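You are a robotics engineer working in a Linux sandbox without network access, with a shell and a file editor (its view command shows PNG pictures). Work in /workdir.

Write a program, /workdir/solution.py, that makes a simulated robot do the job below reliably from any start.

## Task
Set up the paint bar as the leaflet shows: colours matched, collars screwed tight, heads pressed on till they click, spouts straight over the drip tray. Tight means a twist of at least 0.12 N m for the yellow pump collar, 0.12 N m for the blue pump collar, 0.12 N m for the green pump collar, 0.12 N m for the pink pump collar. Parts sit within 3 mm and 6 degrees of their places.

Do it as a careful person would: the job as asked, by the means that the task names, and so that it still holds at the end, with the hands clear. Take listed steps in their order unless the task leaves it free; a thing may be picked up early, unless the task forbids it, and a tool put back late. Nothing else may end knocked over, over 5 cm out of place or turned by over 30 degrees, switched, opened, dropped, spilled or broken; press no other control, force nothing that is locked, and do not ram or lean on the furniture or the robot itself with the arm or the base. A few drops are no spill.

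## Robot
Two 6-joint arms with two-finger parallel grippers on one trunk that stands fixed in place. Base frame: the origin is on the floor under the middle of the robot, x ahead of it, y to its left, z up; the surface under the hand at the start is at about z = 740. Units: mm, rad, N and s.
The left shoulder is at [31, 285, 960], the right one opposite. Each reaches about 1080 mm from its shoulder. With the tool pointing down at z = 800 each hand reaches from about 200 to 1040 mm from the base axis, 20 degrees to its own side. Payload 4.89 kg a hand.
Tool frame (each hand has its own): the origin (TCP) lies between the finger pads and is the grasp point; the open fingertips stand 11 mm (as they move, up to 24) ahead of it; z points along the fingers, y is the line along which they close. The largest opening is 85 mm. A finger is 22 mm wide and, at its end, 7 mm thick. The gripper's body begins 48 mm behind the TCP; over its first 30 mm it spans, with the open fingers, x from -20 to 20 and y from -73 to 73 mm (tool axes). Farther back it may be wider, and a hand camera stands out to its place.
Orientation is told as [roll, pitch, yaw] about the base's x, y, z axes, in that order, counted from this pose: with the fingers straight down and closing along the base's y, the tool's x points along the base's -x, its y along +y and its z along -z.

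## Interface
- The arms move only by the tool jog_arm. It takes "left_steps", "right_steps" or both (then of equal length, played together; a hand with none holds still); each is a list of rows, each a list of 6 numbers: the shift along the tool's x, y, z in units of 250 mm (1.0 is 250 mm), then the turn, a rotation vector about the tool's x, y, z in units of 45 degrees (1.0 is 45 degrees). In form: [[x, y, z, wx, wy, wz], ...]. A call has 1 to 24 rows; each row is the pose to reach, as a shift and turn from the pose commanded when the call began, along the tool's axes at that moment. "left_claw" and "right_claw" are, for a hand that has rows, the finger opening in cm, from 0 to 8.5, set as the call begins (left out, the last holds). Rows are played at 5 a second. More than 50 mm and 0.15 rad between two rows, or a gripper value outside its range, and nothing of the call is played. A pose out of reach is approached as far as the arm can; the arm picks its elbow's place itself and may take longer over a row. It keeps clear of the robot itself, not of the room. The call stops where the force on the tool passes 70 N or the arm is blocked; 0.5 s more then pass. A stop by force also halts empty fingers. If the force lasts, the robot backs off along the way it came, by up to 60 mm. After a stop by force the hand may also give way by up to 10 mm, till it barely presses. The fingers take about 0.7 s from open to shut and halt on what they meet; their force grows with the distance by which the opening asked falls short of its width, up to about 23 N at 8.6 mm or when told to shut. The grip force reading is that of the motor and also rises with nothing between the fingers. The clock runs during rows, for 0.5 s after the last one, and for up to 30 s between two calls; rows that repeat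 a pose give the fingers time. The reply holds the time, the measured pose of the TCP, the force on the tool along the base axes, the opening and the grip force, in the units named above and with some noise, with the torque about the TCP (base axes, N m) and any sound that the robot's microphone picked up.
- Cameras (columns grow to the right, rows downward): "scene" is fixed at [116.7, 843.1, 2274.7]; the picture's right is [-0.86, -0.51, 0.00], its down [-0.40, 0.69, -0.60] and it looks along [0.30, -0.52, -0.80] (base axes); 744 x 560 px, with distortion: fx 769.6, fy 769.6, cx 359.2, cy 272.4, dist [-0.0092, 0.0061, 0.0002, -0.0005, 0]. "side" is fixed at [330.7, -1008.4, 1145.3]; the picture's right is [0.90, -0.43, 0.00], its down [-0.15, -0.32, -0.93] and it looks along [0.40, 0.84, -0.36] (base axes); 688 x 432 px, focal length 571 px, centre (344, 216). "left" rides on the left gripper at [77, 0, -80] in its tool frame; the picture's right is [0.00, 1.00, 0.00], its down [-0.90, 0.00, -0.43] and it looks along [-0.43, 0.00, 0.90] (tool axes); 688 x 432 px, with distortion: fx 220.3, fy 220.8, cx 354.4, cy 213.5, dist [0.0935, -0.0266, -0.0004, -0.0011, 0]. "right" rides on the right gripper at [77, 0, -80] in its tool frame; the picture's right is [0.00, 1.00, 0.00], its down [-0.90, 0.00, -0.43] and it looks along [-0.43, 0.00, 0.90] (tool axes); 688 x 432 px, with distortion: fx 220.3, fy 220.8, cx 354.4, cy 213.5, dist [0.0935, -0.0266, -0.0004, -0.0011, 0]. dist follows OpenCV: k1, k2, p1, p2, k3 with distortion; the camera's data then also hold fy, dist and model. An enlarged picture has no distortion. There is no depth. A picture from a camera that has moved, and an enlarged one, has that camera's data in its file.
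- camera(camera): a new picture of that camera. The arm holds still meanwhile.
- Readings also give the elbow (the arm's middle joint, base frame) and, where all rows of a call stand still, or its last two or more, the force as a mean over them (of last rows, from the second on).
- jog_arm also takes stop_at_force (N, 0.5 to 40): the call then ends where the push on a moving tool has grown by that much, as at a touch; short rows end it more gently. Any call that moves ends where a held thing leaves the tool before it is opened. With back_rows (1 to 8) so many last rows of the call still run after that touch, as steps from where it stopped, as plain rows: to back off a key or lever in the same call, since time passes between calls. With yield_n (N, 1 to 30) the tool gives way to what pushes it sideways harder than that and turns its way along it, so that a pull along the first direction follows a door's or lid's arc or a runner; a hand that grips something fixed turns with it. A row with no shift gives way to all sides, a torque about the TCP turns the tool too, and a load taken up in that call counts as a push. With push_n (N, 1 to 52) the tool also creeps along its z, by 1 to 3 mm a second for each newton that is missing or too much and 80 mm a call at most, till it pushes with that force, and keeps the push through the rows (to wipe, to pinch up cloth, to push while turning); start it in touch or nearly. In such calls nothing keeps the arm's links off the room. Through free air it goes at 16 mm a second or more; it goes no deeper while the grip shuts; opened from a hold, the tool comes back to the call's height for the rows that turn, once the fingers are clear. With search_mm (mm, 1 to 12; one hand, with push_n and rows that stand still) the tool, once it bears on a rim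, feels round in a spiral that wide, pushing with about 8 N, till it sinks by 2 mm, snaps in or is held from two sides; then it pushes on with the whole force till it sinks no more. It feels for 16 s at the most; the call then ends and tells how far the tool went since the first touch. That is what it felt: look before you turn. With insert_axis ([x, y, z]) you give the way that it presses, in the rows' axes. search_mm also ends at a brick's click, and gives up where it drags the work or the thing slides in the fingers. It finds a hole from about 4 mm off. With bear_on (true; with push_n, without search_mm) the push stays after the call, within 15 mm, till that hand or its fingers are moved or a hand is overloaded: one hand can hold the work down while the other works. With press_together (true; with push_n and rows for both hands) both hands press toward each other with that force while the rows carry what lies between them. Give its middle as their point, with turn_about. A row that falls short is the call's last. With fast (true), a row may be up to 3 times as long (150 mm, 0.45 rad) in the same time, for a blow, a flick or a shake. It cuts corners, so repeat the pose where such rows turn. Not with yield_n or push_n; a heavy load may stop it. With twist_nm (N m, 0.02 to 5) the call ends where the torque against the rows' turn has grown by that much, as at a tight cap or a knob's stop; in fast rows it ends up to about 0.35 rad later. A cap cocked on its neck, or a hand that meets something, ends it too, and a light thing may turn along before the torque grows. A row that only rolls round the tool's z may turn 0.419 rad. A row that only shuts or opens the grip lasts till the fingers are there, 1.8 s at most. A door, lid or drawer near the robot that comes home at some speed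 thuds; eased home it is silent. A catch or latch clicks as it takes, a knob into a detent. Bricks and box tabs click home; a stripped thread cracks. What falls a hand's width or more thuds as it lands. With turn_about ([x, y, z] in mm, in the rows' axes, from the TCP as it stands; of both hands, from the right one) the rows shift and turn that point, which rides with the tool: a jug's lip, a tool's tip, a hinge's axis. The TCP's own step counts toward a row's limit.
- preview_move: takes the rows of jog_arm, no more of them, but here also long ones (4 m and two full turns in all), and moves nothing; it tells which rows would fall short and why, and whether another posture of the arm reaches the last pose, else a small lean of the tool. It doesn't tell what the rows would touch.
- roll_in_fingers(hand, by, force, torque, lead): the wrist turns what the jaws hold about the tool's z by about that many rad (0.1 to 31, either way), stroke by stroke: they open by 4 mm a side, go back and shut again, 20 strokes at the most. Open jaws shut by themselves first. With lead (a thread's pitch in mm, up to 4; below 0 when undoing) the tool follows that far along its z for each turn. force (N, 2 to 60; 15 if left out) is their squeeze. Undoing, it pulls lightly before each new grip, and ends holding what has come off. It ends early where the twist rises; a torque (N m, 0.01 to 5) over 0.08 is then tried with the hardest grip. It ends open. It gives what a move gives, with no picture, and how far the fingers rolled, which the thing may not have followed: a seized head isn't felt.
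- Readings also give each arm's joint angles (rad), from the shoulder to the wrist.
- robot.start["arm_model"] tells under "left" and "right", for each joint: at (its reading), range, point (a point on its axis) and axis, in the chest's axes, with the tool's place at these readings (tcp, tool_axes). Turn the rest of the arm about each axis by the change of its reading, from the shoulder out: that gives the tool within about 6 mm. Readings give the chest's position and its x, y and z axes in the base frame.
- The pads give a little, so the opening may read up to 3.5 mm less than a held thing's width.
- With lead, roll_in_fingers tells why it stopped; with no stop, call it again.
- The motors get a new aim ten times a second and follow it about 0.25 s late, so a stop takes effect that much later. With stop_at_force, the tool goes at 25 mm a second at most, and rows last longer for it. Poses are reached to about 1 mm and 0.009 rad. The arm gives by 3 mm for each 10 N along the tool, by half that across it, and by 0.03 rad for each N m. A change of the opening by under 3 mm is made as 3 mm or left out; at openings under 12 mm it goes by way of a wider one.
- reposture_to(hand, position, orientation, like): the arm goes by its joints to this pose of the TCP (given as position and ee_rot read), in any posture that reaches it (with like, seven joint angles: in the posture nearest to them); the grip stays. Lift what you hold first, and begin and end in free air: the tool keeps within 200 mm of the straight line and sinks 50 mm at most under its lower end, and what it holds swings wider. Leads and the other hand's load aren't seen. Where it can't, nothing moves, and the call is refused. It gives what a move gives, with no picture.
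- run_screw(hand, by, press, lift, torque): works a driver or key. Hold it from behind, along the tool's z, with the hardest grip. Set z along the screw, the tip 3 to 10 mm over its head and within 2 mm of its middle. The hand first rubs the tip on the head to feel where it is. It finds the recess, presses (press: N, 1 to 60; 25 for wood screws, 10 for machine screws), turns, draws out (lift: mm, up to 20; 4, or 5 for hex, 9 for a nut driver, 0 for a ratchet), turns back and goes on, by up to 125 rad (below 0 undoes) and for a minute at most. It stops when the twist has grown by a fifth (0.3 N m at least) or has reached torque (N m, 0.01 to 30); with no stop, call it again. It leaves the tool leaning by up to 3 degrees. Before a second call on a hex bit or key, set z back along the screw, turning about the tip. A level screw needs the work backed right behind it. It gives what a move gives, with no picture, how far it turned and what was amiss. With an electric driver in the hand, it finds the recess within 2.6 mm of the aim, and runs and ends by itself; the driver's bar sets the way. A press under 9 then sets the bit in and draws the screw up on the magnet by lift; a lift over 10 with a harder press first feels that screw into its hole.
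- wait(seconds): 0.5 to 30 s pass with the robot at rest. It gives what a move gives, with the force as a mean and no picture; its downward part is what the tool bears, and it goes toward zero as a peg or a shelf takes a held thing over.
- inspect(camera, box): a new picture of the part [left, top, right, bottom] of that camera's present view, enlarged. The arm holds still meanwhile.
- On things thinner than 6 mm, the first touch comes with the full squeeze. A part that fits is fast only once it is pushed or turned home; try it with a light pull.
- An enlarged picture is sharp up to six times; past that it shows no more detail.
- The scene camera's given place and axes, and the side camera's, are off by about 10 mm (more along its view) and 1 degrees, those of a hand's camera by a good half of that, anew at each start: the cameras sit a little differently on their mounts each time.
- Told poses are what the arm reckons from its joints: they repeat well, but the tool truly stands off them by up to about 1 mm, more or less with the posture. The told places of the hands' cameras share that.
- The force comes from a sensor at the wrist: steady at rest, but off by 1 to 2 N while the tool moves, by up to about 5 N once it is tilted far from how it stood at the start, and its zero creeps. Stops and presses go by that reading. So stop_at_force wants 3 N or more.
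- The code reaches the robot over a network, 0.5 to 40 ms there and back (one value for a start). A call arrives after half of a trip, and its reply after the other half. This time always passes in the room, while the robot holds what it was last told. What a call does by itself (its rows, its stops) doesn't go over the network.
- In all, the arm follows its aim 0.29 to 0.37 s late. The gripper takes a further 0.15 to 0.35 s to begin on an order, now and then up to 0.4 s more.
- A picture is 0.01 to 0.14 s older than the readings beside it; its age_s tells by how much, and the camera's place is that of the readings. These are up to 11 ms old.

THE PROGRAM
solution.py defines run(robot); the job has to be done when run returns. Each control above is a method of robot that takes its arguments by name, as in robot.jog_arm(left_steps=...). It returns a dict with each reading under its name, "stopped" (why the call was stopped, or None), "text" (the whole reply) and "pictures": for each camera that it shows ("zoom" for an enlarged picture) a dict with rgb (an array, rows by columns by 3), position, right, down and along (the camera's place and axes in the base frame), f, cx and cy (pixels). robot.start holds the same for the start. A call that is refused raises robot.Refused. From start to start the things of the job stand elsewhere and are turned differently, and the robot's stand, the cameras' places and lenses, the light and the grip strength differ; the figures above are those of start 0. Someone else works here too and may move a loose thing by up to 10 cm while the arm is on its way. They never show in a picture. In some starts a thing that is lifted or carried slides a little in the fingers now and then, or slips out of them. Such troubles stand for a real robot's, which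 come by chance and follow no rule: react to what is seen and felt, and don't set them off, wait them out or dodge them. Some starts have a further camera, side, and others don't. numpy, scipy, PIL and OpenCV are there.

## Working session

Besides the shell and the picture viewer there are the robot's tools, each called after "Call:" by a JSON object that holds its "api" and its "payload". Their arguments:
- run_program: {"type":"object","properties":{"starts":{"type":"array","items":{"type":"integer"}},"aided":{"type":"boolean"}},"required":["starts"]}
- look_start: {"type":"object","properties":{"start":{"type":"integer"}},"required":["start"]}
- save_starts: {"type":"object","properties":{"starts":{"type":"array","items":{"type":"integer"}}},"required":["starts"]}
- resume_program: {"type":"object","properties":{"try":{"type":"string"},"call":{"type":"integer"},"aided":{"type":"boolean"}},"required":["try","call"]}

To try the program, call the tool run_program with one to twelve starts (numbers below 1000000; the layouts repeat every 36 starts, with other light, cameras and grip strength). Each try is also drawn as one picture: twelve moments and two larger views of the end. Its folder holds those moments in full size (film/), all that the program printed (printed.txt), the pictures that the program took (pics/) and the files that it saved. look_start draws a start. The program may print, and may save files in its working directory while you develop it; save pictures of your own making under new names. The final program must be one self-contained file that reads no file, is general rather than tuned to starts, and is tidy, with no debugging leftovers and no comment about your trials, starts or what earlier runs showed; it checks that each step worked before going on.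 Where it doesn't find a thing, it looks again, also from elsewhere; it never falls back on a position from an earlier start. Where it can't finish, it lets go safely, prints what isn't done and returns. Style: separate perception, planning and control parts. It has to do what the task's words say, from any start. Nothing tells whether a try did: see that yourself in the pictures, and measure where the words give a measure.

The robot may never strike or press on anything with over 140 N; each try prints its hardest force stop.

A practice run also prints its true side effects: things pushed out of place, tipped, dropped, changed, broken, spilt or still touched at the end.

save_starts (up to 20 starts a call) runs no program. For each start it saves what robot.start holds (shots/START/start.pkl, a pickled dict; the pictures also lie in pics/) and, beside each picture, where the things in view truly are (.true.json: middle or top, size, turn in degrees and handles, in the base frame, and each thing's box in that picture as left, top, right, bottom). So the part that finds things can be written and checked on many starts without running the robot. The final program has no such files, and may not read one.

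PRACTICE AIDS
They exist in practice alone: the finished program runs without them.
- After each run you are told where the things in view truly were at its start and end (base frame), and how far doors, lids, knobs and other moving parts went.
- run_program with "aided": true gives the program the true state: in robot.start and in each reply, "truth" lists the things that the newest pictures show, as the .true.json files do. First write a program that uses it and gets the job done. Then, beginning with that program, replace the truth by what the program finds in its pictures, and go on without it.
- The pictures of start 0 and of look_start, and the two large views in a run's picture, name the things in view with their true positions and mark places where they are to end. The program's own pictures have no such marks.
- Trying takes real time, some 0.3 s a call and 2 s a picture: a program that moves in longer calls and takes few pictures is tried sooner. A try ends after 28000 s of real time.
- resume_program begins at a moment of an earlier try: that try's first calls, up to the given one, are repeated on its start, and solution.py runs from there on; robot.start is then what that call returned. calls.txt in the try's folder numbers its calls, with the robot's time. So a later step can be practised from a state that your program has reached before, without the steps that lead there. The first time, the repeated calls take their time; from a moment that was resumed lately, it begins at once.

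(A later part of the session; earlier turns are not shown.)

Call:
{"api": "run_program", "payload": {"starts": [1000,1003,1006,1007,1039,1041,1037,1022,1028,1029,1075,1077], "aided": true}}

```text
start 1000: the program ran to its end; ended at 744 s after 415 calls; force stops 0; side effects: none; picture: runs/031_start1000/film.png
truly, at the start (base frame, mm): drip tray middle [662.0, 277.0, 750.0], turned 0.0 degrees; square yellow bottle middle [850.0, 367.0, 789.0], turned 27.0 degrees; square blue bottle middle [713.0, 506.0, 789.0], turned -40.0 degrees; square green bottle middle [598.0, 389.0, 789.0], turned 157.0 degrees; square pink bottle middle [513.0, 181.0, 789.0], turned 7.0 degrees; yellow pump collar middle [826.0, -216.0, 756.0], turned 169.0 degrees; yellow pump head middle [578.0, -343.0, 750.0], turned -36.0 degrees; blue pump collar middle [805.0, -456.0, 756.0], turned -52.0 degrees; blue pump head middle [451.0, -91.0, 750.0], turned -90.0 degrees; green pump collar middle [719.0, -322.0, 756.0], turned -116.0 degrees; green pump head middle [791.0, -8.0, 750.0], turned 167.0 degrees; pink pump collar middle [705.0, -220.0, 756.0], turned -170.0 degrees; pink pump head middle [866.0, -364.0, 750.0], turned 15.0 degrees; pump holder middle [774.0, -315.0, 780.0], turned -84.0 degrees; paint bar stand middle [659.0, 60.0, 758.0], turned -90.0 degrees
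truly, at the end (base frame, mm): drip tray middle [622.0, 60.0, 759.0], turned 90.0 degrees; square yellow bottle middle [691.0, 177.0, 797.0], turned -1.0 degrees; square blue bottle middle [692.0, 99.0, 797.0], turned -90.0 degrees; square green bottle middle [692.0, 21.0, 797.0], turned 90.0 degrees; square pink bottle middle [692.0, -57.0, 797.0], turned 0.0 degrees; yellow pump collar middle [691.0, 177.0, 818.0], turned -53.0 degrees; yellow pump head middle [667.0, 177.0, 872.0], turned -90.0 degrees; blue pump collar middle [692.0, 99.0, 818.0], turned -113.0 degrees; blue pump head middle [668.0, 99.0, 872.0], turned -90.0 degrees; green pump collar middle [692.0, 21.0, 818.0], turned 36.0 degrees; green pump head middle [668.0, 21.0, 872.0], turned -90.0 degrees; pink pump collar middle [692.0, -57.0, 818.0], turned -56.0 degrees; pink pump head middle [668.0, -57.0, 873.0], turned -90.0 degrees
[744s #415] The paint bar is set up.
wall 762 cpu 57 views 79

start 1003: the program ran to its end; ended at 1148 s after 584 calls; force stops 0; side effects: none; picture: runs/031_start1003/film.png
truly, at the start (base frame, mm): drip tray middle [948.0, 247.0, 750.0], turned -9.0 degrees; square yellow bottle middle [674.0, 161.0, 789.0], turned -29.0 degrees; square blue bottle middle [790.0, 433.0, 789.0], turned 121.0 degrees; square green bottle middle [724.0, 279.0, 789.0], turned 30.0 degrees; square pink bottle middle [951.0, 373.0, 789.0], turned -103.0 degrees; yellow pump collar middle [724.0, -452.0, 756.0], turned 56.0 degrees; yellow pump head middle [732.0, -337.0, 750.0], turned 129.0 degrees; blue pump collar middle [913.0, -258.0, 803.0], turned 88.0 degrees; blue pump head middle [863.0, -540.0, 750.0], turned -179.0 degrees; green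 pump collar middle [737.0, -232.0, 756.0], turned 4.0 degrees; green pump head middle [704.0, -118.0, 750.0], turned -44.0 degrees; pink pump collar middle [930.0, -582.0, 756.0], turned 102.0 degrees; pink pump head middle [1023.0, -373.0, 750.0], turned 3.0 degrees; paint bar stand middle [859.0, -40.0, 758.0], turned -90.0 degrees; pump holder middle [949.0, -375.0, 780.0], turned -90.0 degrees
truly, at the end (base frame, mm): drip tray middle [822.0, -41.0, 759.0], turned 90.0 degrees; square yellow bottle middle [891.0, 77.0, 797.0], turned 0.0 degrees; square blue bottle middle [891.0, -1.0, 797.0], turned 90.0 degrees; square green bottle middle [891.0, -79.0, 797.0], turned 0.0 degrees; square pink bottle middle [891.0, -157.0, 797.0], turned -91.0 degrees; yellow pump collar middle [891.0, 77.0, 818.0], turned -75.0 degrees; yellow pump head middle [867.0, 77.0, 872.0], turned -90.0 degrees; blue pump collar middle [891.0, -1.0, 818.0], turned -51.0 degrees; blue pump head middle [867.0, -1.0, 872.0], turned -90.0 degrees; green pump collar middle [891.0, -79.0, 818.0], turned -83.0 degrees; green pump head middle [868.0, -79.0, 872.0], turned -90.0 degrees; pink pump collar middle [891.0, -157.0, 818.0], turned -56.0 degrees; pink pump head middle [1023.0, -373.0, 750.0], turned 3.0 degrees; pump holder middle [949.0, -375.0, 780.0], turned -90.0 degrees; leaflet middle [1175.0, -153.0, 873.0], turned -84.0 degrees; paint bar stand middle [859.0, -40.0, 758.0], turned -90.0 degrees
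[795s #385] the tray did not come along
[910s #453] the right hand was stopped on its way: stopped in row 15 (right hand): the held thing left the tool; the commanded pose is now the measured one
[1098s #554] the pink head is gone
[1108s #560] the pink head is gone
[1118s #566] the pink head is gone
[1128s #572] the pink head is gone
[1138s #578] the pink head is gone
[1148s #584] the pink head is gone
ABORT
wall 1109 cpu 79 views 104

start 1006: the program ran to its end; ended at 802 s after 424 calls; force stops 0; side effects: none; picture: runs/031_start1006/film.png
truly, at the start (base frame, mm): drip tray middle [801.0, 270.0, 750.0], turned -92.0 degrees; square yellow bottle middle [676.0, 424.0, 789.0], turned 112.0 degrees; square blue bottle middle [588.0, 432.0, 789.0], turned 54.0 degrees; square green bottle middle [643.0, 275.0, 789.0], turned 155.0 degrees; square pink bottle middle [492.0, 115.0, 789.0], turned 101.0 degrees; yellow pump collar middle [799.0, -538.0, 756.0], turned -38.0 degrees; yellow pump head middle [456.0, -569.0, 750.0], turned -26.0 degrees; blue pump collar middle [802.0, 37.0, 756.0], turned -106.0 degrees; blue pump head middle [845.0, -352.0, 750.0], turned 141.0 degrees; green pump collar middle [526.0, -359.0, 756.0], turned 108.0 degrees; green pump head middle [667.0, -287.0, 750.0], turned 8.0 degrees; pink pump collar middle [614.0, -403.0, 756.0], turned -79.0 degrees; pink pump head middle [671.0, -592.0, 750.0], turned 155.0 degrees; paint bar stand middle [659.0, -40.0, 758.0], turned -90.0 degrees; pump holder middle [749.0, -384.0, 780.0], turned -94.0 degrees
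truly, at the end (base frame, mm): drip tray middle [622.0, -41.0, 759.0], turned -90.0 degrees; square yellow bottle middle [691.0, 77.0, 797.0], turned 89.0 degrees; square blue bottle middle [691.0, -1.0, 797.0], turned -1.0 degrees; square green bottle middle [691.0, -79.0, 797.0], turned 90.0 degrees; square pink bottle middle [691.0, -157.0, 797.0], turned 89.0 degrees; yellow pump collar middle [691.0, 77.0, 818.0], turned -113.0 degrees; yellow pump head middle [668.0, 77.0, 872.0], turned -90.0 degrees; blue pump collar middle [691.0, -1.0, 818.0], turned 9.0 degrees; blue pump head middle [667.0, -1.0, 872.0], turned -90.0 degrees; green pump collar middle [691.0, -79.0, 818.0], turned -52.0 degrees; green pump head middle [667.0, -79.0, 872.0], turned -90.0 degrees; pink pump collar middle [691.0, -157.0, 818.0], turned 51.0 degrees; pink pump head middle [667.0, -157.0, 872.0], turned -90.0 degrees; pump holder middle [749.0, -384.0, 780.0], turned -94.0 degrees
[370s #188] something has moved at the blue pump
[802s #424] The paint bar is set up.
wall 801 cpu 61 views 80

start 1007: the program ran to its end; ended at 770 s after 425 calls; force stops 0; side effects: none; picture: runs/031_start1007/film.png
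truly, at the start (base frame, mm): drip tray middle [834.0, 266.0, 750.0], turned 2.0 degrees; square yellow bottle middle [800.0, 478.0, 789.0], turned 30.0 degrees; square blue bottle middle [615.0, 358.0, 789.0], turned -149.0 degrees; square green bottle middle [915.0, 55.0, 789.0], turned -172.0 degrees; square pink bottle middle [936.0, 378.0, 789.0], turned 40.0 degrees; yellow pump collar middle [741.0, -243.0, 756.0], turned 77.0 degrees; yellow pump head middle [624.0, -3.0, 750.0], turned -146.0 degrees; blue pump collar middle [809.0, -480.0, 756.0], turned -104.0 degrees; blue pump head middle [641.0, -435.0, 750.0], turned -66.0 degrees; green pump collar middle [715.0, -328.0, 756.0], turned -44.0 degrees; green pump head middle [675.0, -513.0, 750.0], turned -178.0 degrees; pink pump collar middle [638.0, -246.0, 756.0], turned 49.0 degrees; pink pump head middle [948.0, -385.0, 750.0], turned -6.0 degrees; pump holder middle [849.0, -325.0, 780.0], turned -90.0 degrees
truly, at the end (base frame, mm): drip tray middle [722.0, 13.0, 759.0], turned -90.0 degrees; square yellow bottle middle [790.0, 128.0, 797.0], turned -1.0 degrees; square blue bottle middle [790.0, 51.0, 797.0], turned 180.0 degrees; square green bottle middle [789.0, -28.0, 797.0], turned 178.0 degrees; square pink bottle middle [789.0, -105.0, 797.0], turned -1.0 degrees; yellow pump collar middle [790.0, 128.0, 818.0], turned -67.0 degrees; yellow pump head middle [767.0, 129.0, 872.0], turned -91.0 degrees; blue pump collar middle [790.0, 51.0, 818.0], turned -146.0 degrees; blue pump head middle [766.0, 51.0, 872.0], turned -91.0 degrees; green pump collar middle [789.0, -28.0, 818.0], turned -115.0 degrees; green pump head middle [766.0, -27.0, 872.0], turned -91.0 degrees; pink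 pump collar middle [789.0, -105.0, 818.0], turned -85.0 degrees; pink pump head middle [765.0, -105.0, 872.0], turned -91.0 degrees
[163s #83] the green bottle is not seen at its place
[689s #372] something has moved at the green head
[728s #398] something has moved at the pink head
[770s #425] The paint bar is set up.
wall 776 cpu 51 views 82

start 1039: the program ran to its end; ended at 1035 s after 526 calls; force stops 0; side effects: none; picture: runs/031_start1039/film.png
truly, at the start (base frame, mm): drip tray middle [948.0, 247.0, 750.0], turned -9.0 degrees; square yellow bottle middle [674.0, 161.0, 789.0], turned -29.0 degrees; square blue bottle middle [790.0, 433.0, 789.0], turned 121.0 degrees; square green bottle middle [724.0, 279.0, 789.0], turned 30.0 degrees; square pink bottle middle [951.0, 373.0, 789.0], turned -103.0 degrees; yellow pump collar middle [724.0, -452.0, 756.0], turned 56.0 degrees; yellow pump head middle [732.0, -337.0, 750.0], turned 129.0 degrees; blue pump collar middle [913.0, -258.0, 803.0], turned 88.0 degrees; blue pump head middle [863.0, -540.0, 750.0], turned -179.0 degrees; green pump collar middle [737.0, -232.0, 756.0], turned 4.0 degrees; green pump head middle [704.0, -118.0, 750.0], turned -44.0 degrees; pink pump collar middle [930.0, -582.0, 756.0], turned 102.0 degrees; pink pump head middle [1023.0, -373.0, 750.0], turned 3.0 degrees; paint bar stand middle [859.0, -40.0, 758.0], turned -90.0 degrees
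truly, at the end (base frame, mm): drip tray middle [823.0, -39.0, 759.0], turned -90.0 degrees; square yellow bottle middle [891.0, 77.0, 797.0], turned -1.0 degrees; square blue bottle middle [892.0, -1.0, 797.0], turned 90.0 degrees; square green bottle middle [891.0, -79.0, 797.0], turned -1.0 degrees; square pink bottle middle [891.0, -157.0, 797.0], turned -90.0 degrees; yellow pump collar middle [891.0, 77.0, 818.0], turned -67.0 degrees; yellow pump head middle [867.0, 77.0, 872.0], turned -90.0 degrees; blue pump collar middle [892.0, -1.0, 818.0], turned -67.0 degrees; blue pump head middle [868.0, -1.0, 872.0], turned -90.0 degrees; green pump collar middle [891.0, -79.0, 818.0], turned -84.0 degrees; green pump head middle [868.0, -79.0, 872.0], turned -90.0 degrees; pink pump collar middle [891.0, -157.0, 818.0], turned -57.0 degrees; pink pump head middle [1023.0, -373.0, 750.0], turned 3.0 degrees; pump holder middle [949.0, -375.0, 780.0], turned -90.0 degrees; leaflet middle [1175.0, -153.0, 873.0], turned -84.0 degrees; paint bar stand middle [859.0, -40.0, 758.0], turned -90.0 degrees
[251s #126] the blue pump is stuck above its seat
[975s #490] the pink head is gone
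[985s #496] the pink head is gone
[995s #502] the pink head is gone
[1005s #508] the pink head is gone
[1015s #514] the pink head is gone
[1025s #520] the pink head is gone
[1035s #526] the pink head is gone
ABORT
wall 998 cpu 62 views 91

start 1041: the program ran to its end; ended at 1082 s after 517 calls; force stops 0; side effects: none; picture: runs/031_start1041/film.png
truly, at the start (base frame, mm): drip tray middle [809.0, 187.0, 750.0], turned 4.0 degrees; square yellow bottle middle [866.0, 333.0, 789.0], turned 126.0 degrees; square blue bottle middle [1098.0, 211.0, 789.0], turned 10.0 degrees; square green bottle middle [696.0, 285.0, 789.0], turned -73.0 degrees; square pink bottle middle [798.0, 490.0, 789.0], turned 177.0 degrees; yellow pump collar middle [743.0, -155.0, 756.0], turned 133.0 degrees; yellow pump head middle [719.0, 39.0, 750.0], turned -139.0 degrees; blue pump collar middle [1002.0, 49.0, 756.0], turned 34.0 degrees; blue pump head middle [839.0, -547.0, 750.0], turned 96.0 degrees; green pump collar middle [742.0, -475.0, 756.0], turned -59.0 degrees; green pump head middle [866.0, -270.0, 750.0], turned -171.0 degrees; pink pump collar middle [1025.0, -181.0, 756.0], turned 57.0 degrees; pink pump head middle [862.0, -384.0, 750.0], turned -138.0 degrees; pump holder middle [949.0, -375.0, 780.0], turned -90.0 degrees; paint bar stand middle [859.0, -40.0, 758.0], turned -90.0 degrees
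truly, at the end (base frame, mm): drip tray middle [824.0, -39.0, 759.0], turned -90.0 degrees; square yellow bottle middle [891.0, 77.0, 797.0], turned 90.0 degrees; square blue bottle middle [891.0, -1.0, 797.0], turned -1.0 degrees; square green bottle middle [891.0, -80.0, 797.0], turned -90.0 degrees; square pink bottle middle [891.0, -158.0, 797.0], turned -180.0 degrees; yellow pump collar middle [891.0, 77.0, 818.0], turned -83.0 degrees; yellow pump head middle [867.0, 77.0, 872.0], turned -90.0 degrees; blue pump collar middle [891.0, -1.0, 818.0], turned -173.0 degrees; blue pump head middle [949.0, -381.0, 758.0], turned -174.0 degrees; green pump collar middle [891.0, -80.0, 818.0], turned -115.0 degrees; green pump head middle [867.0, -80.0, 872.0], turned -90.0 degrees; pink pump collar middle [891.0, -158.0, 818.0], turned -115.0 degrees; pink pump head middle [868.0, -158.0, 872.0], turned -90.0 degrees
[217s #110] the blue pump is gone
[877s #445] something has moved at the pink head
[931s #479] the right hand was stopped on its way: stopped in row 11 (right hand): the held thing left the tool; the commanded pose is now the measured one
[1082s #517] Not done: blue head
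wall 5238 cpu 4085 views 87

start 1037: the program ran to its end; ended at 1135 s after 533 calls; force stops 0; side effects: none; picture: runs/031_start1037/film.png
truly, at the start (base frame, mm): drip tray middle [860.0, 226.0, 750.0], turned -4.0 degrees; square yellow bottle middle [683.0, 354.0, 789.0], turned -139.0 degrees; square blue bottle middle [661.0, 90.0, 789.0], turned 22.0 degrees; square green bottle middle [779.0, 329.0, 789.0], turned 121.0 degrees; square pink bottle middle [1106.0, 251.0, 789.0], turned -154.0 degrees; yellow pump collar middle [998.0, -270.0, 756.0], turned 172.0 degrees; yellow pump head middle [813.0, -210.0, 750.0], turned -11.0 degrees; blue pump collar middle [942.0, -47.0, 756.0], turned -75.0 degrees; blue pump head middle [826.0, -470.0, 750.0], turned -150.0 degrees; green pump collar middle [842.0, -437.0, 756.0], turned -168.0 degrees; green pump head middle [647.0, -168.0, 750.0], turned 80.0 degrees; pink pump collar middle [839.0, -555.0, 756.0], turned -35.0 degrees; pink pump head middle [818.0, -338.0, 750.0], turned 172.0 degrees; pump holder middle [922.0, -359.0, 780.0], turned -86.0 degrees
truly, at the end (base frame, mm): drip tray middle [774.0, 11.0, 759.0], turned -90.0 degrees; square yellow bottle middle [841.0, 128.0, 797.0], turned -180.0 degrees; square blue bottle middle [841.0, 50.0, 797.0], turned 0.0 degrees; square green bottle middle [841.0, -28.0, 797.0], turned 89.0 degrees; square pink bottle middle [841.0, -106.0, 797.0], turned -91.0 degrees; yellow pump collar middle [841.0, 128.0, 818.0], turned -139.0 degrees; yellow pump head middle [783.0, -172.0, 748.0], turned 164.0 degrees; blue pump collar middle [841.0, 50.0, 818.0], turned -108.0 degrees; blue pump head middle [817.0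, 50.0, 872.0], turned -90.0 degrees; green pump collar middle [841.0, -28.0, 818.0], turned 5.0 degrees; green pump head middle [817.0, -28.0, 872.0], turned -89.0 degrees; pink pump collar middle [841.0, -106.0, 818.0], turned -114.0 degrees; pink pump head middle [817.0, -106.0, 872.0], turned -90.0 degrees
[177s #81] the green bottle is not seen at its place
[221s #106] the right hand was stopped on its way: stopped in row 7 (right hand): the held thing left the tool; the commanded pose is now the measured one
[523s #255] something has moved at the green pump
[638s #314] something has moved at the yellow pump
[745s #369] the tray did not come along
[916s #472] the right hand was stopped on its way: stopped in row 12 (right hand): the held thing left the tool; the commanded pose is now the measured one
[927s #480] something has moved at the yellow head
[931s #482] something has moved at the yellow head
[1135s #533] Not done: yellow head
wall 5424 cpu 4271 views 104

start 1022: the program ran to its end; ended at 1038 s after 486 calls; force stops 0; side effects: none; picture: runs/031_start1022/film.png
truly, at the start (base frame, mm): drip tray middle [868.0, 233.0, 750.0], turned -1.0 degrees; square yellow bottle middle [615.0, 341.0, 789.0], turned -158.0 degrees; square blue bottle middle [759.0, 491.0, 789.0], turned -152.0 degrees; square green bottle middle [637.0, 134.0, 789.0], turned 120.0 degrees; square pink bottle middle [864.0, 317.0, 789.0], turned -2.0 degrees; yellow pump collar middle [896.0, -212.0, 756.0], turned -163.0 degrees; yellow pump head middle [559.0, -479.0, 750.0], turned -75.0 degrees; blue pump collar middle [906.0, -57.0, 756.0], turned 102.0 degrees; blue pump head middle [678.0, -274.0, 750.0], turned 171.0 degrees; green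 pump collar middle [860.0, -344.0, 765.0], turned 146.0 degrees; green pump head middle [582.0, -141.0, 750.0], turned -76.0 degrees; pink pump collar middle [874.0, -385.0, 756.0], turned 147.0 degrees; pink pump head middle [604.0, -279.0, 750.0], turned 159.0 degrees; paint bar stand middle [759.0, 10.0, 758.0], turned -90.0 degrees; pump holder middle [831.0, -354.0, 780.0], turned -96.0 degrees
truly, at the end (base frame, mm): drip tray middle [724.0, 9.0, 759.0], turned -90.0 degrees; square yellow bottle middle [791.0, 127.0, 797.0], turned 180.0 degrees; square blue bottle middle [791.0, 49.0, 797.0], turned 179.0 degrees; square green bottle middle [791.0, -29.0, 797.0], turned 90.0 degrees; square pink bottle middle [791.0, -107.0, 797.0], turned -1.0 degrees; yellow pump collar middle [791.0, 127.0, 818.0], turned -54.0 degrees; yellow pump head middle [767.0, 127.0, 872.0], turned -90.0 degrees; blue pump collar middle [791.0, 49.0, 818.0], turned 113.0 degrees; blue pump head middle [767.0, 49.0, 872.0], turned -91.0 degrees; green pump collar middle [791.0, -29.0, 818.0], turned 57.0 degrees; green pump head middle [768.0, -29.0, 872.0], turned -89.0 degrees; pink pump collar middle [791.0, -107.0, 818.0], turned -180.0 degrees; pink pump head middle [767.0, -107.0, 872.0], turned -90.0 degrees
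[323s #143] the blue pump did not come along
[539s #224] something has moved at the pink pump
[1038s #486] The paint bar is set up.
wall 1259 cpu 313 views 92

start 1028: the program ran to its end; ended at 833 s after 448 calls; force stops 0; side effects: none; picture: runs/031_start1028/film.png
truly, at the start (base frame, mm): drip tray middle [819.0, 359.0, 750.0], turned -10.0 degrees; square yellow bottle middle [730.0, 491.0, 789.0], turned -40.0 degrees; square blue bottle middle [622.0, 411.0, 789.0], turned 180.0 degrees; square green bottle middle [807.0, 480.0, 789.0], turned 179.0 degrees; square pink bottle middle [916.0, 483.0, 789.0], turned 40.0 degrees; yellow pump collar middle [662.0, -176.0, 756.0], turned 46.0 degrees; yellow pump head middle [769.0, -137.0, 750.0], turned -178.0 degrees; blue pump collar middle [880.0, 31.0, 756.0], turned -162.0 degrees; blue pump head middle [917.0, -348.0, 750.0], turned -3.0 degrees; green pump collar middle [774.0, -254.0, 756.0], turned -119.0 degrees; green pump head middle [1016.0, -187.0, 750.0], turned 61.0 degrees; pink pump collar middle [657.0, -257.0, 756.0], turned 25.0 degrees; pink pump head middle [672.0, -412.0, 750.0], turned -50.0 degrees; pump holder middle [849.0, -225.0, 780.0], turned -90.0 degrees; paint bar stand middle [759.0, 110.0, 758.0], turned -90.0 degrees
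truly, at the end (base frame, mm): drip tray middle [724.0, 110.0, 759.0], turned -90.0 degrees; square yellow bottle middle [791.0, 227.0, 797.0], turned -91.0 degrees; square blue bottle middle [791.0, 149.0, 797.0], turned 179.0 degrees; square green bottle middle [792.0, 71.0, 797.0], turned 180.0 degrees; square pink bottle middle [791.0, -7.0, 797.0], turned -1.0 degrees; yellow pump collar middle [791.0, 227.0, 818.0], turned -68.0 degrees; yellow pump head middle [767.0, 227.0, 872.0], turned -90.0 degrees; blue pump collar middle [791.0, 149.0, 818.0], turned -58.0 degrees; blue pump head middle [767.0, 149.0, 872.0], turned -90.0 degrees; green pump collar middle [792.0, 71.0, 818.0], turned 144.0 degrees; green pump head middle [768.0, 71.0, 872.0], turned -90.0 degrees; pink pump collar middle [791.0, -7.0, 818.0], turned -84.0 degrees; pink pump head middle [768.0, -7.0, 872.0], turned -90.0 degrees
[795s #421] something has moved at the blue head
[833s #448] The paint bar is set up.
wall 818 cpu 54 views 88

start 1029: the program ran to its end; ended at 905 s after 460 calls; force stops 0; side effects: none; picture: runs/031_start1029/film.png
truly, at the start (base frame, mm): drip tray middle [934.0, 302.0, 750.0], turned -133.0 degrees; square yellow bottle middle [706.0, 465.0, 789.0], turned 17.0 degrees; square blue bottle middle [908.0, 76.0, 789.0], turned 87.0 degrees; square green bottle middle [614.0, 118.0, 789.0], turned -95.0 degrees; square pink bottle middle [732.0, 260.0, 789.0], turned 121.0 degrees; yellow pump collar middle [635.0, -439.0, 756.0], turned 33.0 degrees; yellow pump head middle [903.0, -538.0, 750.0], turned 78.0 degrees; blue pump collar middle [648.0, -245.0, 756.0], turned 57.0 degrees; blue pump head middle [981.0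, -404.0, 750.0], turned 141.0 degrees; green pump collar middle [822.0, -538.0, 756.0], turned 46.0 degrees; green pump head middle [911.0, -3.0, 750.0], turned 87.0 degrees; pink pump collar middle [899.0, -143.0, 756.0], turned 100.0 degrees; pink pump head middle [670.0, -379.0, 750.0], turned 83.0 degrees; pump holder middle [832.0, -385.0, 780.0], turned -80.0 degrees; paint bar stand middle [759.0, -40.0, 758.0], turned -90.0 degrees
truly, at the end (base frame, mm): drip tray middle [721.0, -39.0, 759.0], turned -89.0 degrees; square yellow bottle middle [787.0, 80.0, 797.0], turned 0.0 degrees; square blue bottle middle [789.0, 2.0, 797.0], turned 91.0 degrees; square green bottle middle [789.0, -76.0, 797.0], turned -179.0 degrees; square pink bottle middle [791.0, -154.0, 797.0], turned 90.0 degrees; yellow pump collar middle [787.0, 80.0, 818.0], turned -68.0 degrees; yellow pump head middle [764.0, 80.0, 872.0], turned -89.0 degrees; blue pump collar middle [789.0, 2.0, 818.0], turned -23.0 degrees; blue pump head middle [765.0, 2.0, 872.0], turned -90.0 degrees; green pump collar middle [789.0, -76.0, 818.0], turned -68.0 degrees; green pump head middle [765.0, -77.0, 872.0], turned -89.0 degrees; pink pump collar middle [791.0, -154.0, 818.0], turned -79.0 degrees; pink pump head middle [767.0, -154.0, 872.0], turned -89.0 degrees
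[111s #59] the left hand was stopped on its way: stopped in row 6 (left hand): the held thing left the tool; the commanded pose is now the measured one
[904s #460] The paint bar is set up.
wall 904 cpu 59 views 87

start 1075: the program ran to its end; ended at 1160 s after 600 calls; force stops 0; side effects: none; picture: runs/031_start1075/film.png
truly, at the start (base frame, mm): drip tray middle [948.0, 247.0, 750.0], turned -9.0 degrees; square yellow bottle middle [674.0, 161.0, 789.0], turned -29.0 degrees; square blue bottle middle [790.0, 433.0, 789.0], turned 121.0 degrees; square green bottle middle [724.0, 279.0, 789.0], turned 30.0 degrees; square pink bottle middle [951.0, 373.0, 789.0], turned -103.0 degrees; yellow pump collar middle [724.0, -452.0, 756.0], turned 56.0 degrees; yellow pump head middle [732.0, -337.0, 750.0], turned 129.0 degrees; blue pump collar middle [913.0, -258.0, 803.0], turned 88.0 degrees; blue pump head middle [863.0, -540.0, 750.0], turned -179.0 degrees; green pump collar middle [737.0, -232.0, 756.0], turned 4.0 degrees; green pump head middle [704.0, -118.0, 750.0], turned -44.0 degrees; pink pump collar middle [930.0, -582.0, 756.0], turned 102.0 degrees; pink pump head middle [1023.0, -373.0, 750.0], turned 3.0 degrees
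truly, at the end (base frame, mm): drip tray middle [822.0, -39.0, 759.0], turned -89.0 degrees; square yellow bottle middle [888.0, 78.0, 797.0], turned 1.0 degrees; square blue bottle middle [889.0, 0.0, 797.0], turned -89.0 degrees; square green bottle middle [890.0, -78.0, 797.0], turned 1.0 degrees; square pink bottle middle [892.0, -155.0, 797.0], turned -179.0 degrees; yellow pump collar middle [888.0, 78.0, 818.0], turned -67.0 degrees; yellow pump head middle [864.0, 77.0, 872.0], turned -89.0 degrees; blue pump collar middle [889.0, 0.0, 818.0], turned 175.0 degrees; blue pump head middle [866.0, 0.0, 872.0], turned -90.0 degrees; green pump collar middle [890.0, -78.0, 818.0], turned -86.0 degrees; green pump head middle [866.0, -78.0, 872.0], turned -90.0 degrees; pink pump collar middle [892.0, -155.0, 818.0], turned -54.0 degrees; pink pump head middle [868.0, -156.0, 872.0], turned -89.0 degrees
[97s #46] the left hand was stopped on its way: stopped in row 9 (left hand): the held thing left the tool; the commanded pose is now the measured one
[137s #67] the left hand was stopped on its way: stopped in row 8 (left hand): the held thing left the tool; the commanded pose is now the measured one
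[178s #91] something has moved at the green bottle
[219s #113] something has moved at the green bottle
[230s #120] the left hand was stopped on its way: stopped in row 9 (left hand): the held thing left the tool; the commanded pose is now the measured one
[1027s #523] the blue head is not seen at its place
[1160s #600] The paint bar is set up.
wall 1163 cpu 69 views 99

start 1077: the program ran to its end; ended at 1069 s after 562 calls; force stops 0; side effects: none; picture: runs/031_start1077/film.png
truly, at the start (base frame, mm): drip tray middle [809.0, 187.0, 750.0], turned 4.0 degrees; square yellow bottle middle [866.0, 333.0, 789.0], turned 126.0 degrees; square blue bottle middle [1098.0, 211.0, 789.0], turned 10.0 degrees; square green bottle middle [696.0, 285.0, 789.0], turned -73.0 degrees; square pink bottle middle [798.0, 490.0, 789.0], turned 177.0 degrees; yellow pump collar middle [743.0, -155.0, 756.0], turned 133.0 degrees; yellow pump head middle [719.0, 39.0, 750.0], turned -139.0 degrees; blue pump collar middle [1002.0, 49.0, 756.0], turned 34.0 degrees; blue pump head middle [839.0, -547.0, 750.0], turned 96.0 degrees; green pump collar middle [742.0, -475.0, 756.0], turned -59.0 degrees; green pump head middle [866.0, -270.0, 750.0], turned -171.0 degrees; pink pump collar middle [1025.0, -181.0, 756.0], turned 57.0 degrees; pink pump head middle [862.0, -384.0, 750.0], turned -138.0 degrees; paint bar stand middle [859.0, -40.0, 758.0], turned -90.0 degrees
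truly, at the end (base frame, mm): drip tray middle [823.0, -41.0, 759.0], turned 90.0 degrees; square yellow bottle middle [891.0, 77.0, 797.0], turned 89.0 degrees; square blue bottle middle [891.0, -1.0, 797.0], turned -1.0 degrees; square green bottle middle [891.0, -80.0, 797.0], turned -91.0 degrees; square pink bottle middle [891.0, -157.0, 797.0], turned 179.0 degrees; yellow pump collar middle [891.0, 77.0, 818.0], turned -77.0 degrees; yellow pump head middle [868.0, 76.0, 872.0], turned -90.0 degrees; blue pump collar middle [891.0, -1.0, 818.0], turned -152.0 degrees; blue pump head middle [868.0, -1.0, 872.0], turned -91.0 degrees; green pump collar middle [891.0, -80.0, 818.0], turned -108.0 degrees; green pump head middle [867.0, -80.0, 872.0], turned -90.0 degrees; pink pump collar middle [891.0, -157.0, 818.0], turned 157.0 degrees; pink pump head middle [867.0, -158.0, 872.0], turned -90.0 degrees
[242s #127] the green pump is not seen at its place
[864s #429] the fingers met something at the tray
[987s #508] something has moved at the blue head
[1069s #562] The paint bar is set up.
wall 1090 cpu 63 views 90
```

```bash
cd /workdir && ls && wc -l src/* && cat dev/build.sh && cat src/10_models.py
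```

```text
dev
pics
runs
shots
solution.py
src
start0
view
   259 src/10_models.py
   681 src/20_perception.py
   534 src/30_planning.py
   117 src/40_control.py
   630 src/50_job.py
  2221 total
#!/bin/bash
cd /workdir; cat src/[0-9]*.py > /tmp/sol.py
for x in "$@"; do cat dev/$x.py >> /tmp/sol.py; done
python -m py_compile /tmp/sol.py && cp /tmp/sol.py solution.py && wc -l solution.py; python -m pyflakes /tmp/sol.py 2>/dev/null
exit 0
"""Sets up the paint bar: bottles, pump collars, drip tray and pump heads, in the leaflet's order.

Parts of this file: shapes, perception, planning, control, and the job that uses them.
Lengths are in mm. A pose is a 4 x 4 matrix, in the base frame unless something else is said.
"""
from collections import namedtuple
from functools import lru_cache, partial
from itertools import product

import cv2
import numpy as np
from numpy.linalg import inv, norm
from scipy.ndimage import gaussian_filter1d
from scipy.optimize import linear_sum_assignment
from scipy.spatial.transform import Rotation

TABLE = 740.0
COLOURS = ("yellow", "blue", "green", "pink")


class Trouble(Exception):
    """A step did not go as it should."""


# ======================================================================================
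# Shapes: poses, convex pieces, and the things and the gripper built from them
# ======================================================================================

EYE = np.eye(4)
UP = np.array([0.0, 0.0, 1.0])
DOWNWARD = np.diag([-1.0, 1.0, -1.0, 1.0])


def frame(position=(0, 0, 0), rotvec=(0, 0, 0)):
    """Pose, or stack of poses, from position and rotation vector."""
    position, rotvec = np.broadcast_arrays(np.asarray(position, float), np.asarray(rotvec, float))
    pose = np.tile(EYE, position.shape[:-1] + (1, 1))
    turned = Rotation.from_rotvec(rotvec.reshape(-1, 3).copy()).as_matrix()
    pose[..., :3, :3] = turned.reshape(position.shape + (3,))
    pose[..., :3, 3] = position
    return pose


def shift(x=0.0, y=0.0, z=0.0):
    return frame(np.stack(np.broadcast_arrays(x, y, z), -1))


def turn(axis, degrees):
    return frame(rotvec=np.radians(degrees)[..., None] * np.eye(3)["xyz".index(axis)])


def twist_of(pose):
    """Position and rotation vector of a pose, as six numbers."""
    return np.r_[pose[:3, 3], Rotation.from_matrix(pose[:3, :3]).as_rotvec()]


def carry(pose, points):
    return points @ pose[..., :3, :3].swapaxes(-1, -2) + pose[..., None, :3, 3]


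def unit(vectors):
    return vectors / np.maximum(norm(vectors, axis=-1, keepdims=True), 1e-9)


def angle_between(first, second):
    return np.degrees(np.arccos(np.clip((unit(first) * unit(second)).sum(-1), -1, 1)))


def along(start, end):
    """Pose at start whose z axis points at end and whose x axis stays nearest to x."""
    direction = unit(np.subtract(end, start, dtype=float))
    axis = np.cross(UP, direction) if abs(direction[2]) < 0.9999 else np.array([1.0, 0, 0])
    return frame(start, unit(axis) * np.radians(angle_between(UP, direction)))


def outline(half_x, half_y, radius, z, x=0.0, y=0.0):
    """Points round a level rectangle with rounded corners."""
    arc = np.linspace(0, np.pi / 2, 13 if radius else 1)
    quarters = [np.c_[x + sx * (half_x - radius) + radius * np.cos(arc + k * np.pi / 2),
                      y + sy * (half_y - radius) + radius * np.sin(arc + k * np.pi / 2),
                      np.full(len(arc), z)]
                for k, (sx, sy) in enumerate(((1, 1), (-1, 1), (-1, -1), (1, -1)))]
    return np.concatenate(quarters)


def lathe(*profile):
    return np.concatenate([outline(radius, radius, radius, z) for radius, z in profile])


def block(xs, ys, zs):
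    return np.array(list(product(xs, ys, zs)), float)


FACETS = np.array([(np.cos(a), np.sin(a), 0) for a in np.arange(16) * np.pi / 8]
                  + [(0, 0, 1), (0, 0, -1)])


class Piece:
    """Convex solid: its corners, the planes that bound it and points spread over its skin."""

    def __init__(self, corners, look=None, place=EYE, spacing=5.0):
        reach = (corners @ FACETS.T).max(0)
        normals = FACETS @ place[:3, :3].T
        self.look = look
        self.corners = carry(place, corners)
        self.planes = np.c_[normals, -reach - normals @ place[:3, 3]]
        low, high = corners.min(0), corners.max(0)
        grid = block(*[np.linspace(a, b, int(np.ceil((b - a) / spacing)) + 1)
                       for a, b in zip(low, high)])
        grid = grid[((grid == low) | (grid == high)).any(1)]
        axis = np.c_[np.tile((low + high)[:2] / 2, (len(grid), 1)), grid[:, 2]]
        excess = ((grid - axis) @ FACETS[:16].T / (reach[:16] - axis @ FACETS[:16].T)).max(1)
        self.skin = carry(place, axis + (grid - axis) / np.maximum(excess, 1)[:, None])


def bar(start, end, half_x, half_y, radius=0.0, look=None, spacing=5.0):
    length = norm(np.subtract(end, start))
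    corners = np.r_[outline(half_x, half_y, radius, 0), outline(half_x, half_y, radius, length)]
    return Piece(corners, look, along(start, end), spacing)


class Shape:
    """Solid pieces, with the outlines and level rims that show in a picture; rims at z = 0 face down."""

    def __init__(self, solids, outlines=None, rims=()):
        self.solids = solids
        self.outlines = solids if outlines is None else outlines
        self.rims = rims
        self.planes = np.array([piece.planes for piece in solids])
        self.skin = np.concatenate([piece.skin for piece in solids])
        self.low, self.high = self.skin.min(0), self.skin.max(0)
        self.box = block(*zip(self.low, self.high))


POCKET_X, POCKET_YS, POCKET_FLOOR = 32.0, (-117.0, -39.0, 39.0, 117.0), 8.0
RECESS_X, RECESS_FLOOR = -36.1, 8.7
COLLAR_SEAT, THREAD_START, THREAD_LEAD = 95.0, 102.0, 3.0
HEAD_SEAT, HEAD_HEIGHT, STEM_TOP = 18.5, 20.5, 30.0

STAND = Shape(
    [Piece(block(xs, ys, zs), spacing=20) for xs, ys, zs in (
        ((-70, 70), (-165, 165), (0, POCKET_FLOOR)),
        ((-70, -60.2), (-165, 165), (0, 16)), ((-12, -2), (-165, 165), (0, 16)),
        ((-70, -2), (-165, -143.3), (0, 16)), ((-70, -2), (143.3, 165), (0, 16)),
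        ((-2, 8.4), (-165, 165), (0, 36)), ((55.6, 70), (-165, 165), (0, 36)),
        *(((-2, 70), (max(y - 15.4, -165), min(y + 15.4, 165)), (0, 36)) for y in range(-156, 157, 78)))],
    outlines=[Piece(block((-2, 70), (-165, 165), (0, 36)), "wood"),
              Piece(block((-70, -2), (-165, 165), (0, 16)), "wood")],
    rims=[outline(23.6, 23.6, 0, 36, POCKET_X, y) for y in POCKET_YS]
    + [outline(24.1, 143.3, 0, 16, RECESS_X)])
LABELS = [[block((59, 70), (y - 18, y + 18), (36,)), block((-2,), (y - 18, y + 18), (18, 34)),
           block((-70,), (y - 18, y + 18), (1, 15))] for y in POCKET_YS]
HOLDER = Shape(
    [Piece(block((-36, 36), (-125, 125), (0, 8)), "dark", spacing=12),
     Piece(block((-24, 24), (-125, 125), (72, 80)), "dark", spacing=12),
     Piece(block((-24, 24), (-122, -113.5), (8, 72)), "dark", spacing=12),
     Piece(block((-24, 24), (113.5, 122), (8, 72)), "dark", spacing=12)])
LEAFLET_FACE = bar((-95, 0, 1), (29, 0, 264), 2, 210, look="white", spacing=30)
LEAFLET = Shape([LEAFLET_FACE, Piece(block((-20, 97), (-190, 190), (0, 150)), spacing=60)],
                [LEAFLET_FACE])
BOTTLE = Shape(
    [Piece(np.concatenate([outline(19 + 4 * np.cos(a), 19 + 4 * np.cos(a), 4 * np.cos(a), z)
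                           for a in (0, 0.5, 1.0, 1.5)
                           for z in (4 - 4 * np.sin(a), 80 + 4 * np.sin(a))]), "paint", spacing=8),
     Piece(lathe((12, 84), (12, 97.5), (10.9, 99)))],
    rims=[lathe((7.8, 99))])
PUMP = Shape(
    [Piece(lathe((16.5, -10), (16.5, 8.8), (15.3, 10)), "paint"),
     Piece(lathe((2, -80), (2.8, -79.2), (2.8, -18)), spacing=4),
     Piece(lathe((4.5, 10), (4.5, 29), (3.5, STEM_TOP))),
     Piece(lathe((3.3, -18), (6.5, -15), (6.5, -10)))],
    rims=[lathe((15.4, 10)), lathe((4.5, 10)), lathe((3.5, STEM_TOP))])
HEAD = Shape(
    [Piece(lathe((12, 0), (12.7, 16), (12.7, 18), (11.5, HEAD_HEIGHT)), "paint"),
     bar((11, 0, 15), (56, 0, 14), 3.4, 3.4, 3.4, "paint"),
     bar((56, 0, 4.6), (54, 0, 15), 3.1, 3.1, 3.1, "paint")],
    rims=[lathe((11.5, HEAD_HEIGHT)), lathe((12, 0)), lathe((4.7, 0))])
TRAY = Shape(
    [Piece(block(xs, ys, zs), spacing=10) for xs, ys, zs in (
        ((-23, -21), (-140, 140), (0, 20)), ((21, 23), (-140, 140), (0, 20)),
        ((-21, 21), (-142, -140), (0, 20)), ((-21, 21), (140, 142), (0, 20)),
        ((-21, 21), (-140, 140), (0, 2)))],
    outlines=[], rims=[outline(22, 141.4, 4, 20)])
# The wall behind the leaflet and what stands on the neighbouring tables, seen from the stand.
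ROOM = Shape([Piece(block(xs, ys, (0, top)), spacing=2000) for xs, ys, top in (
    ((420, 600), (-900, 900), 1500), ((-200, 420), (740, 900), 280), ((-200, 420), (-900, -760), 280))], [])
SHAPES = {"stand": STAND, "holder": HOLDER, "leaflet": LEAFLET, "bottle": BOTTLE,
          "pump": PUMP, "head": HEAD, "tray": TRAY, "room": ROOM}


def tip_ahead(gap):
    """How far the fingertips stand ahead of the TCP at this opening."""
    return np.sqrt(57.15 ** 2 - (gap / 2 - 5) ** 2) - 32.5


@lru_cache(maxsize=None)
def gripper(gap):
    """The gripper in its tool frame; its outlines are the pieces that its own camera sees."""
    half, tip, seen = gap / 2, tip_ahead(gap), []
    for s in (1, -1):
        knuckle = (0, s * (54 + gap * 0.11), -80 - gap * 0.1)
        seen += [Piece(block((-11, 11), (s * half, s * (half + 7)), (tip - 37.5, tip))),
                 Piece(block((-9, 9), (s * (half + 7), s * (half + 14)), (tip - 44, tip - 6)), spacing=7),
                 bar((0, s * (half + 4), tip - 47), (0, s * (half + 31), tip - 50), 13.5, 8, spacing=10),
                 bar((0, s * (half + 24), tip - 48), knuckle, 13.5, 8, spacing=12),
                 bar((0, s * (half + 7), tip - 42), (0, s * 13, -75), 19.5, 6, spacing=13)]
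    seen.append(Piece(block((-18, 18), (-30, 30), (-85, -60)), spacing=30))
    unseen = [Piece(block((-20, 20), (-24, 24), (-80, -48)), spacing=14),
              Piece(lathe((39, -80), (39, -150)), spacing=16),
              Piece(block((60, 100), (-16, 16), (-112, -72)), spacing=11),
              Piece(block((38, 60), (-8, 8), (-122, -95)), spacing=16),
              Piece(block((-52, -28), (-16, 16), (-118, -80)), spacing=13)]
    return Shape(seen + unseen, seen)


class Body:
    """A thing of the room, with the pose at which it was last seen or put."""

    def __init__(self, kind, colour=None, pose=None):
        self.kind, self.colour, self.shape = kind, colour, SHAPES[kind]
        self.name = f"{colour} {kind}" if colour else kind
        self.pose = pose
        self.tried_grasps = []

    @property
    def pose(self):
        return self._pose

    @pose.setter
    def pose(self, pose):
        self._pose = pose
        if pose is not None:
            box = carry(pose, self.shape.box).astype(np.float32)
            self.low, self.high = box.min(0), box.max(0)
            self.planes = (self.shape.planes @ inv(pose)).astype(np.float32)

    def look_of(self, piece):
        """The look of one of its pieces, or of its rims if none is given."""
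        if piece is None:
            return "shiny" if self.kind == "tray" else None
        return self.colour if piece.look == "paint" else piece.look

    def at(self, pose):
        return Body(self.kind, self.colour, pose)


def distances(points, bodies, cap):
    """For each set in a stack of point sets, the least distance to the bodies, up to cap."""
    flat = np.ascontiguousarray(points.reshape(-1, 3).T, np.float32)
    least = np.full(flat.shape[1], cap, np.float32)
    low, high = flat.min(1) - cap, flat.max(1) + cap
    for body in bodies:
        if (body.low > high).any() or (body.high < low).any():
            continue
        near = np.flatnonzero(((flat > body.low[:, None] - cap) & (flat < body.high[:, None] + cap)).all(0))
        if len(near):
            gaps = body.planes[..., :3] @ flat[:, near] + body.planes[..., 3:]
            least[near] = np.minimum(least[near], gaps.max(1).min(0))
    return least.reshape(len(points), -1).min(1)
```

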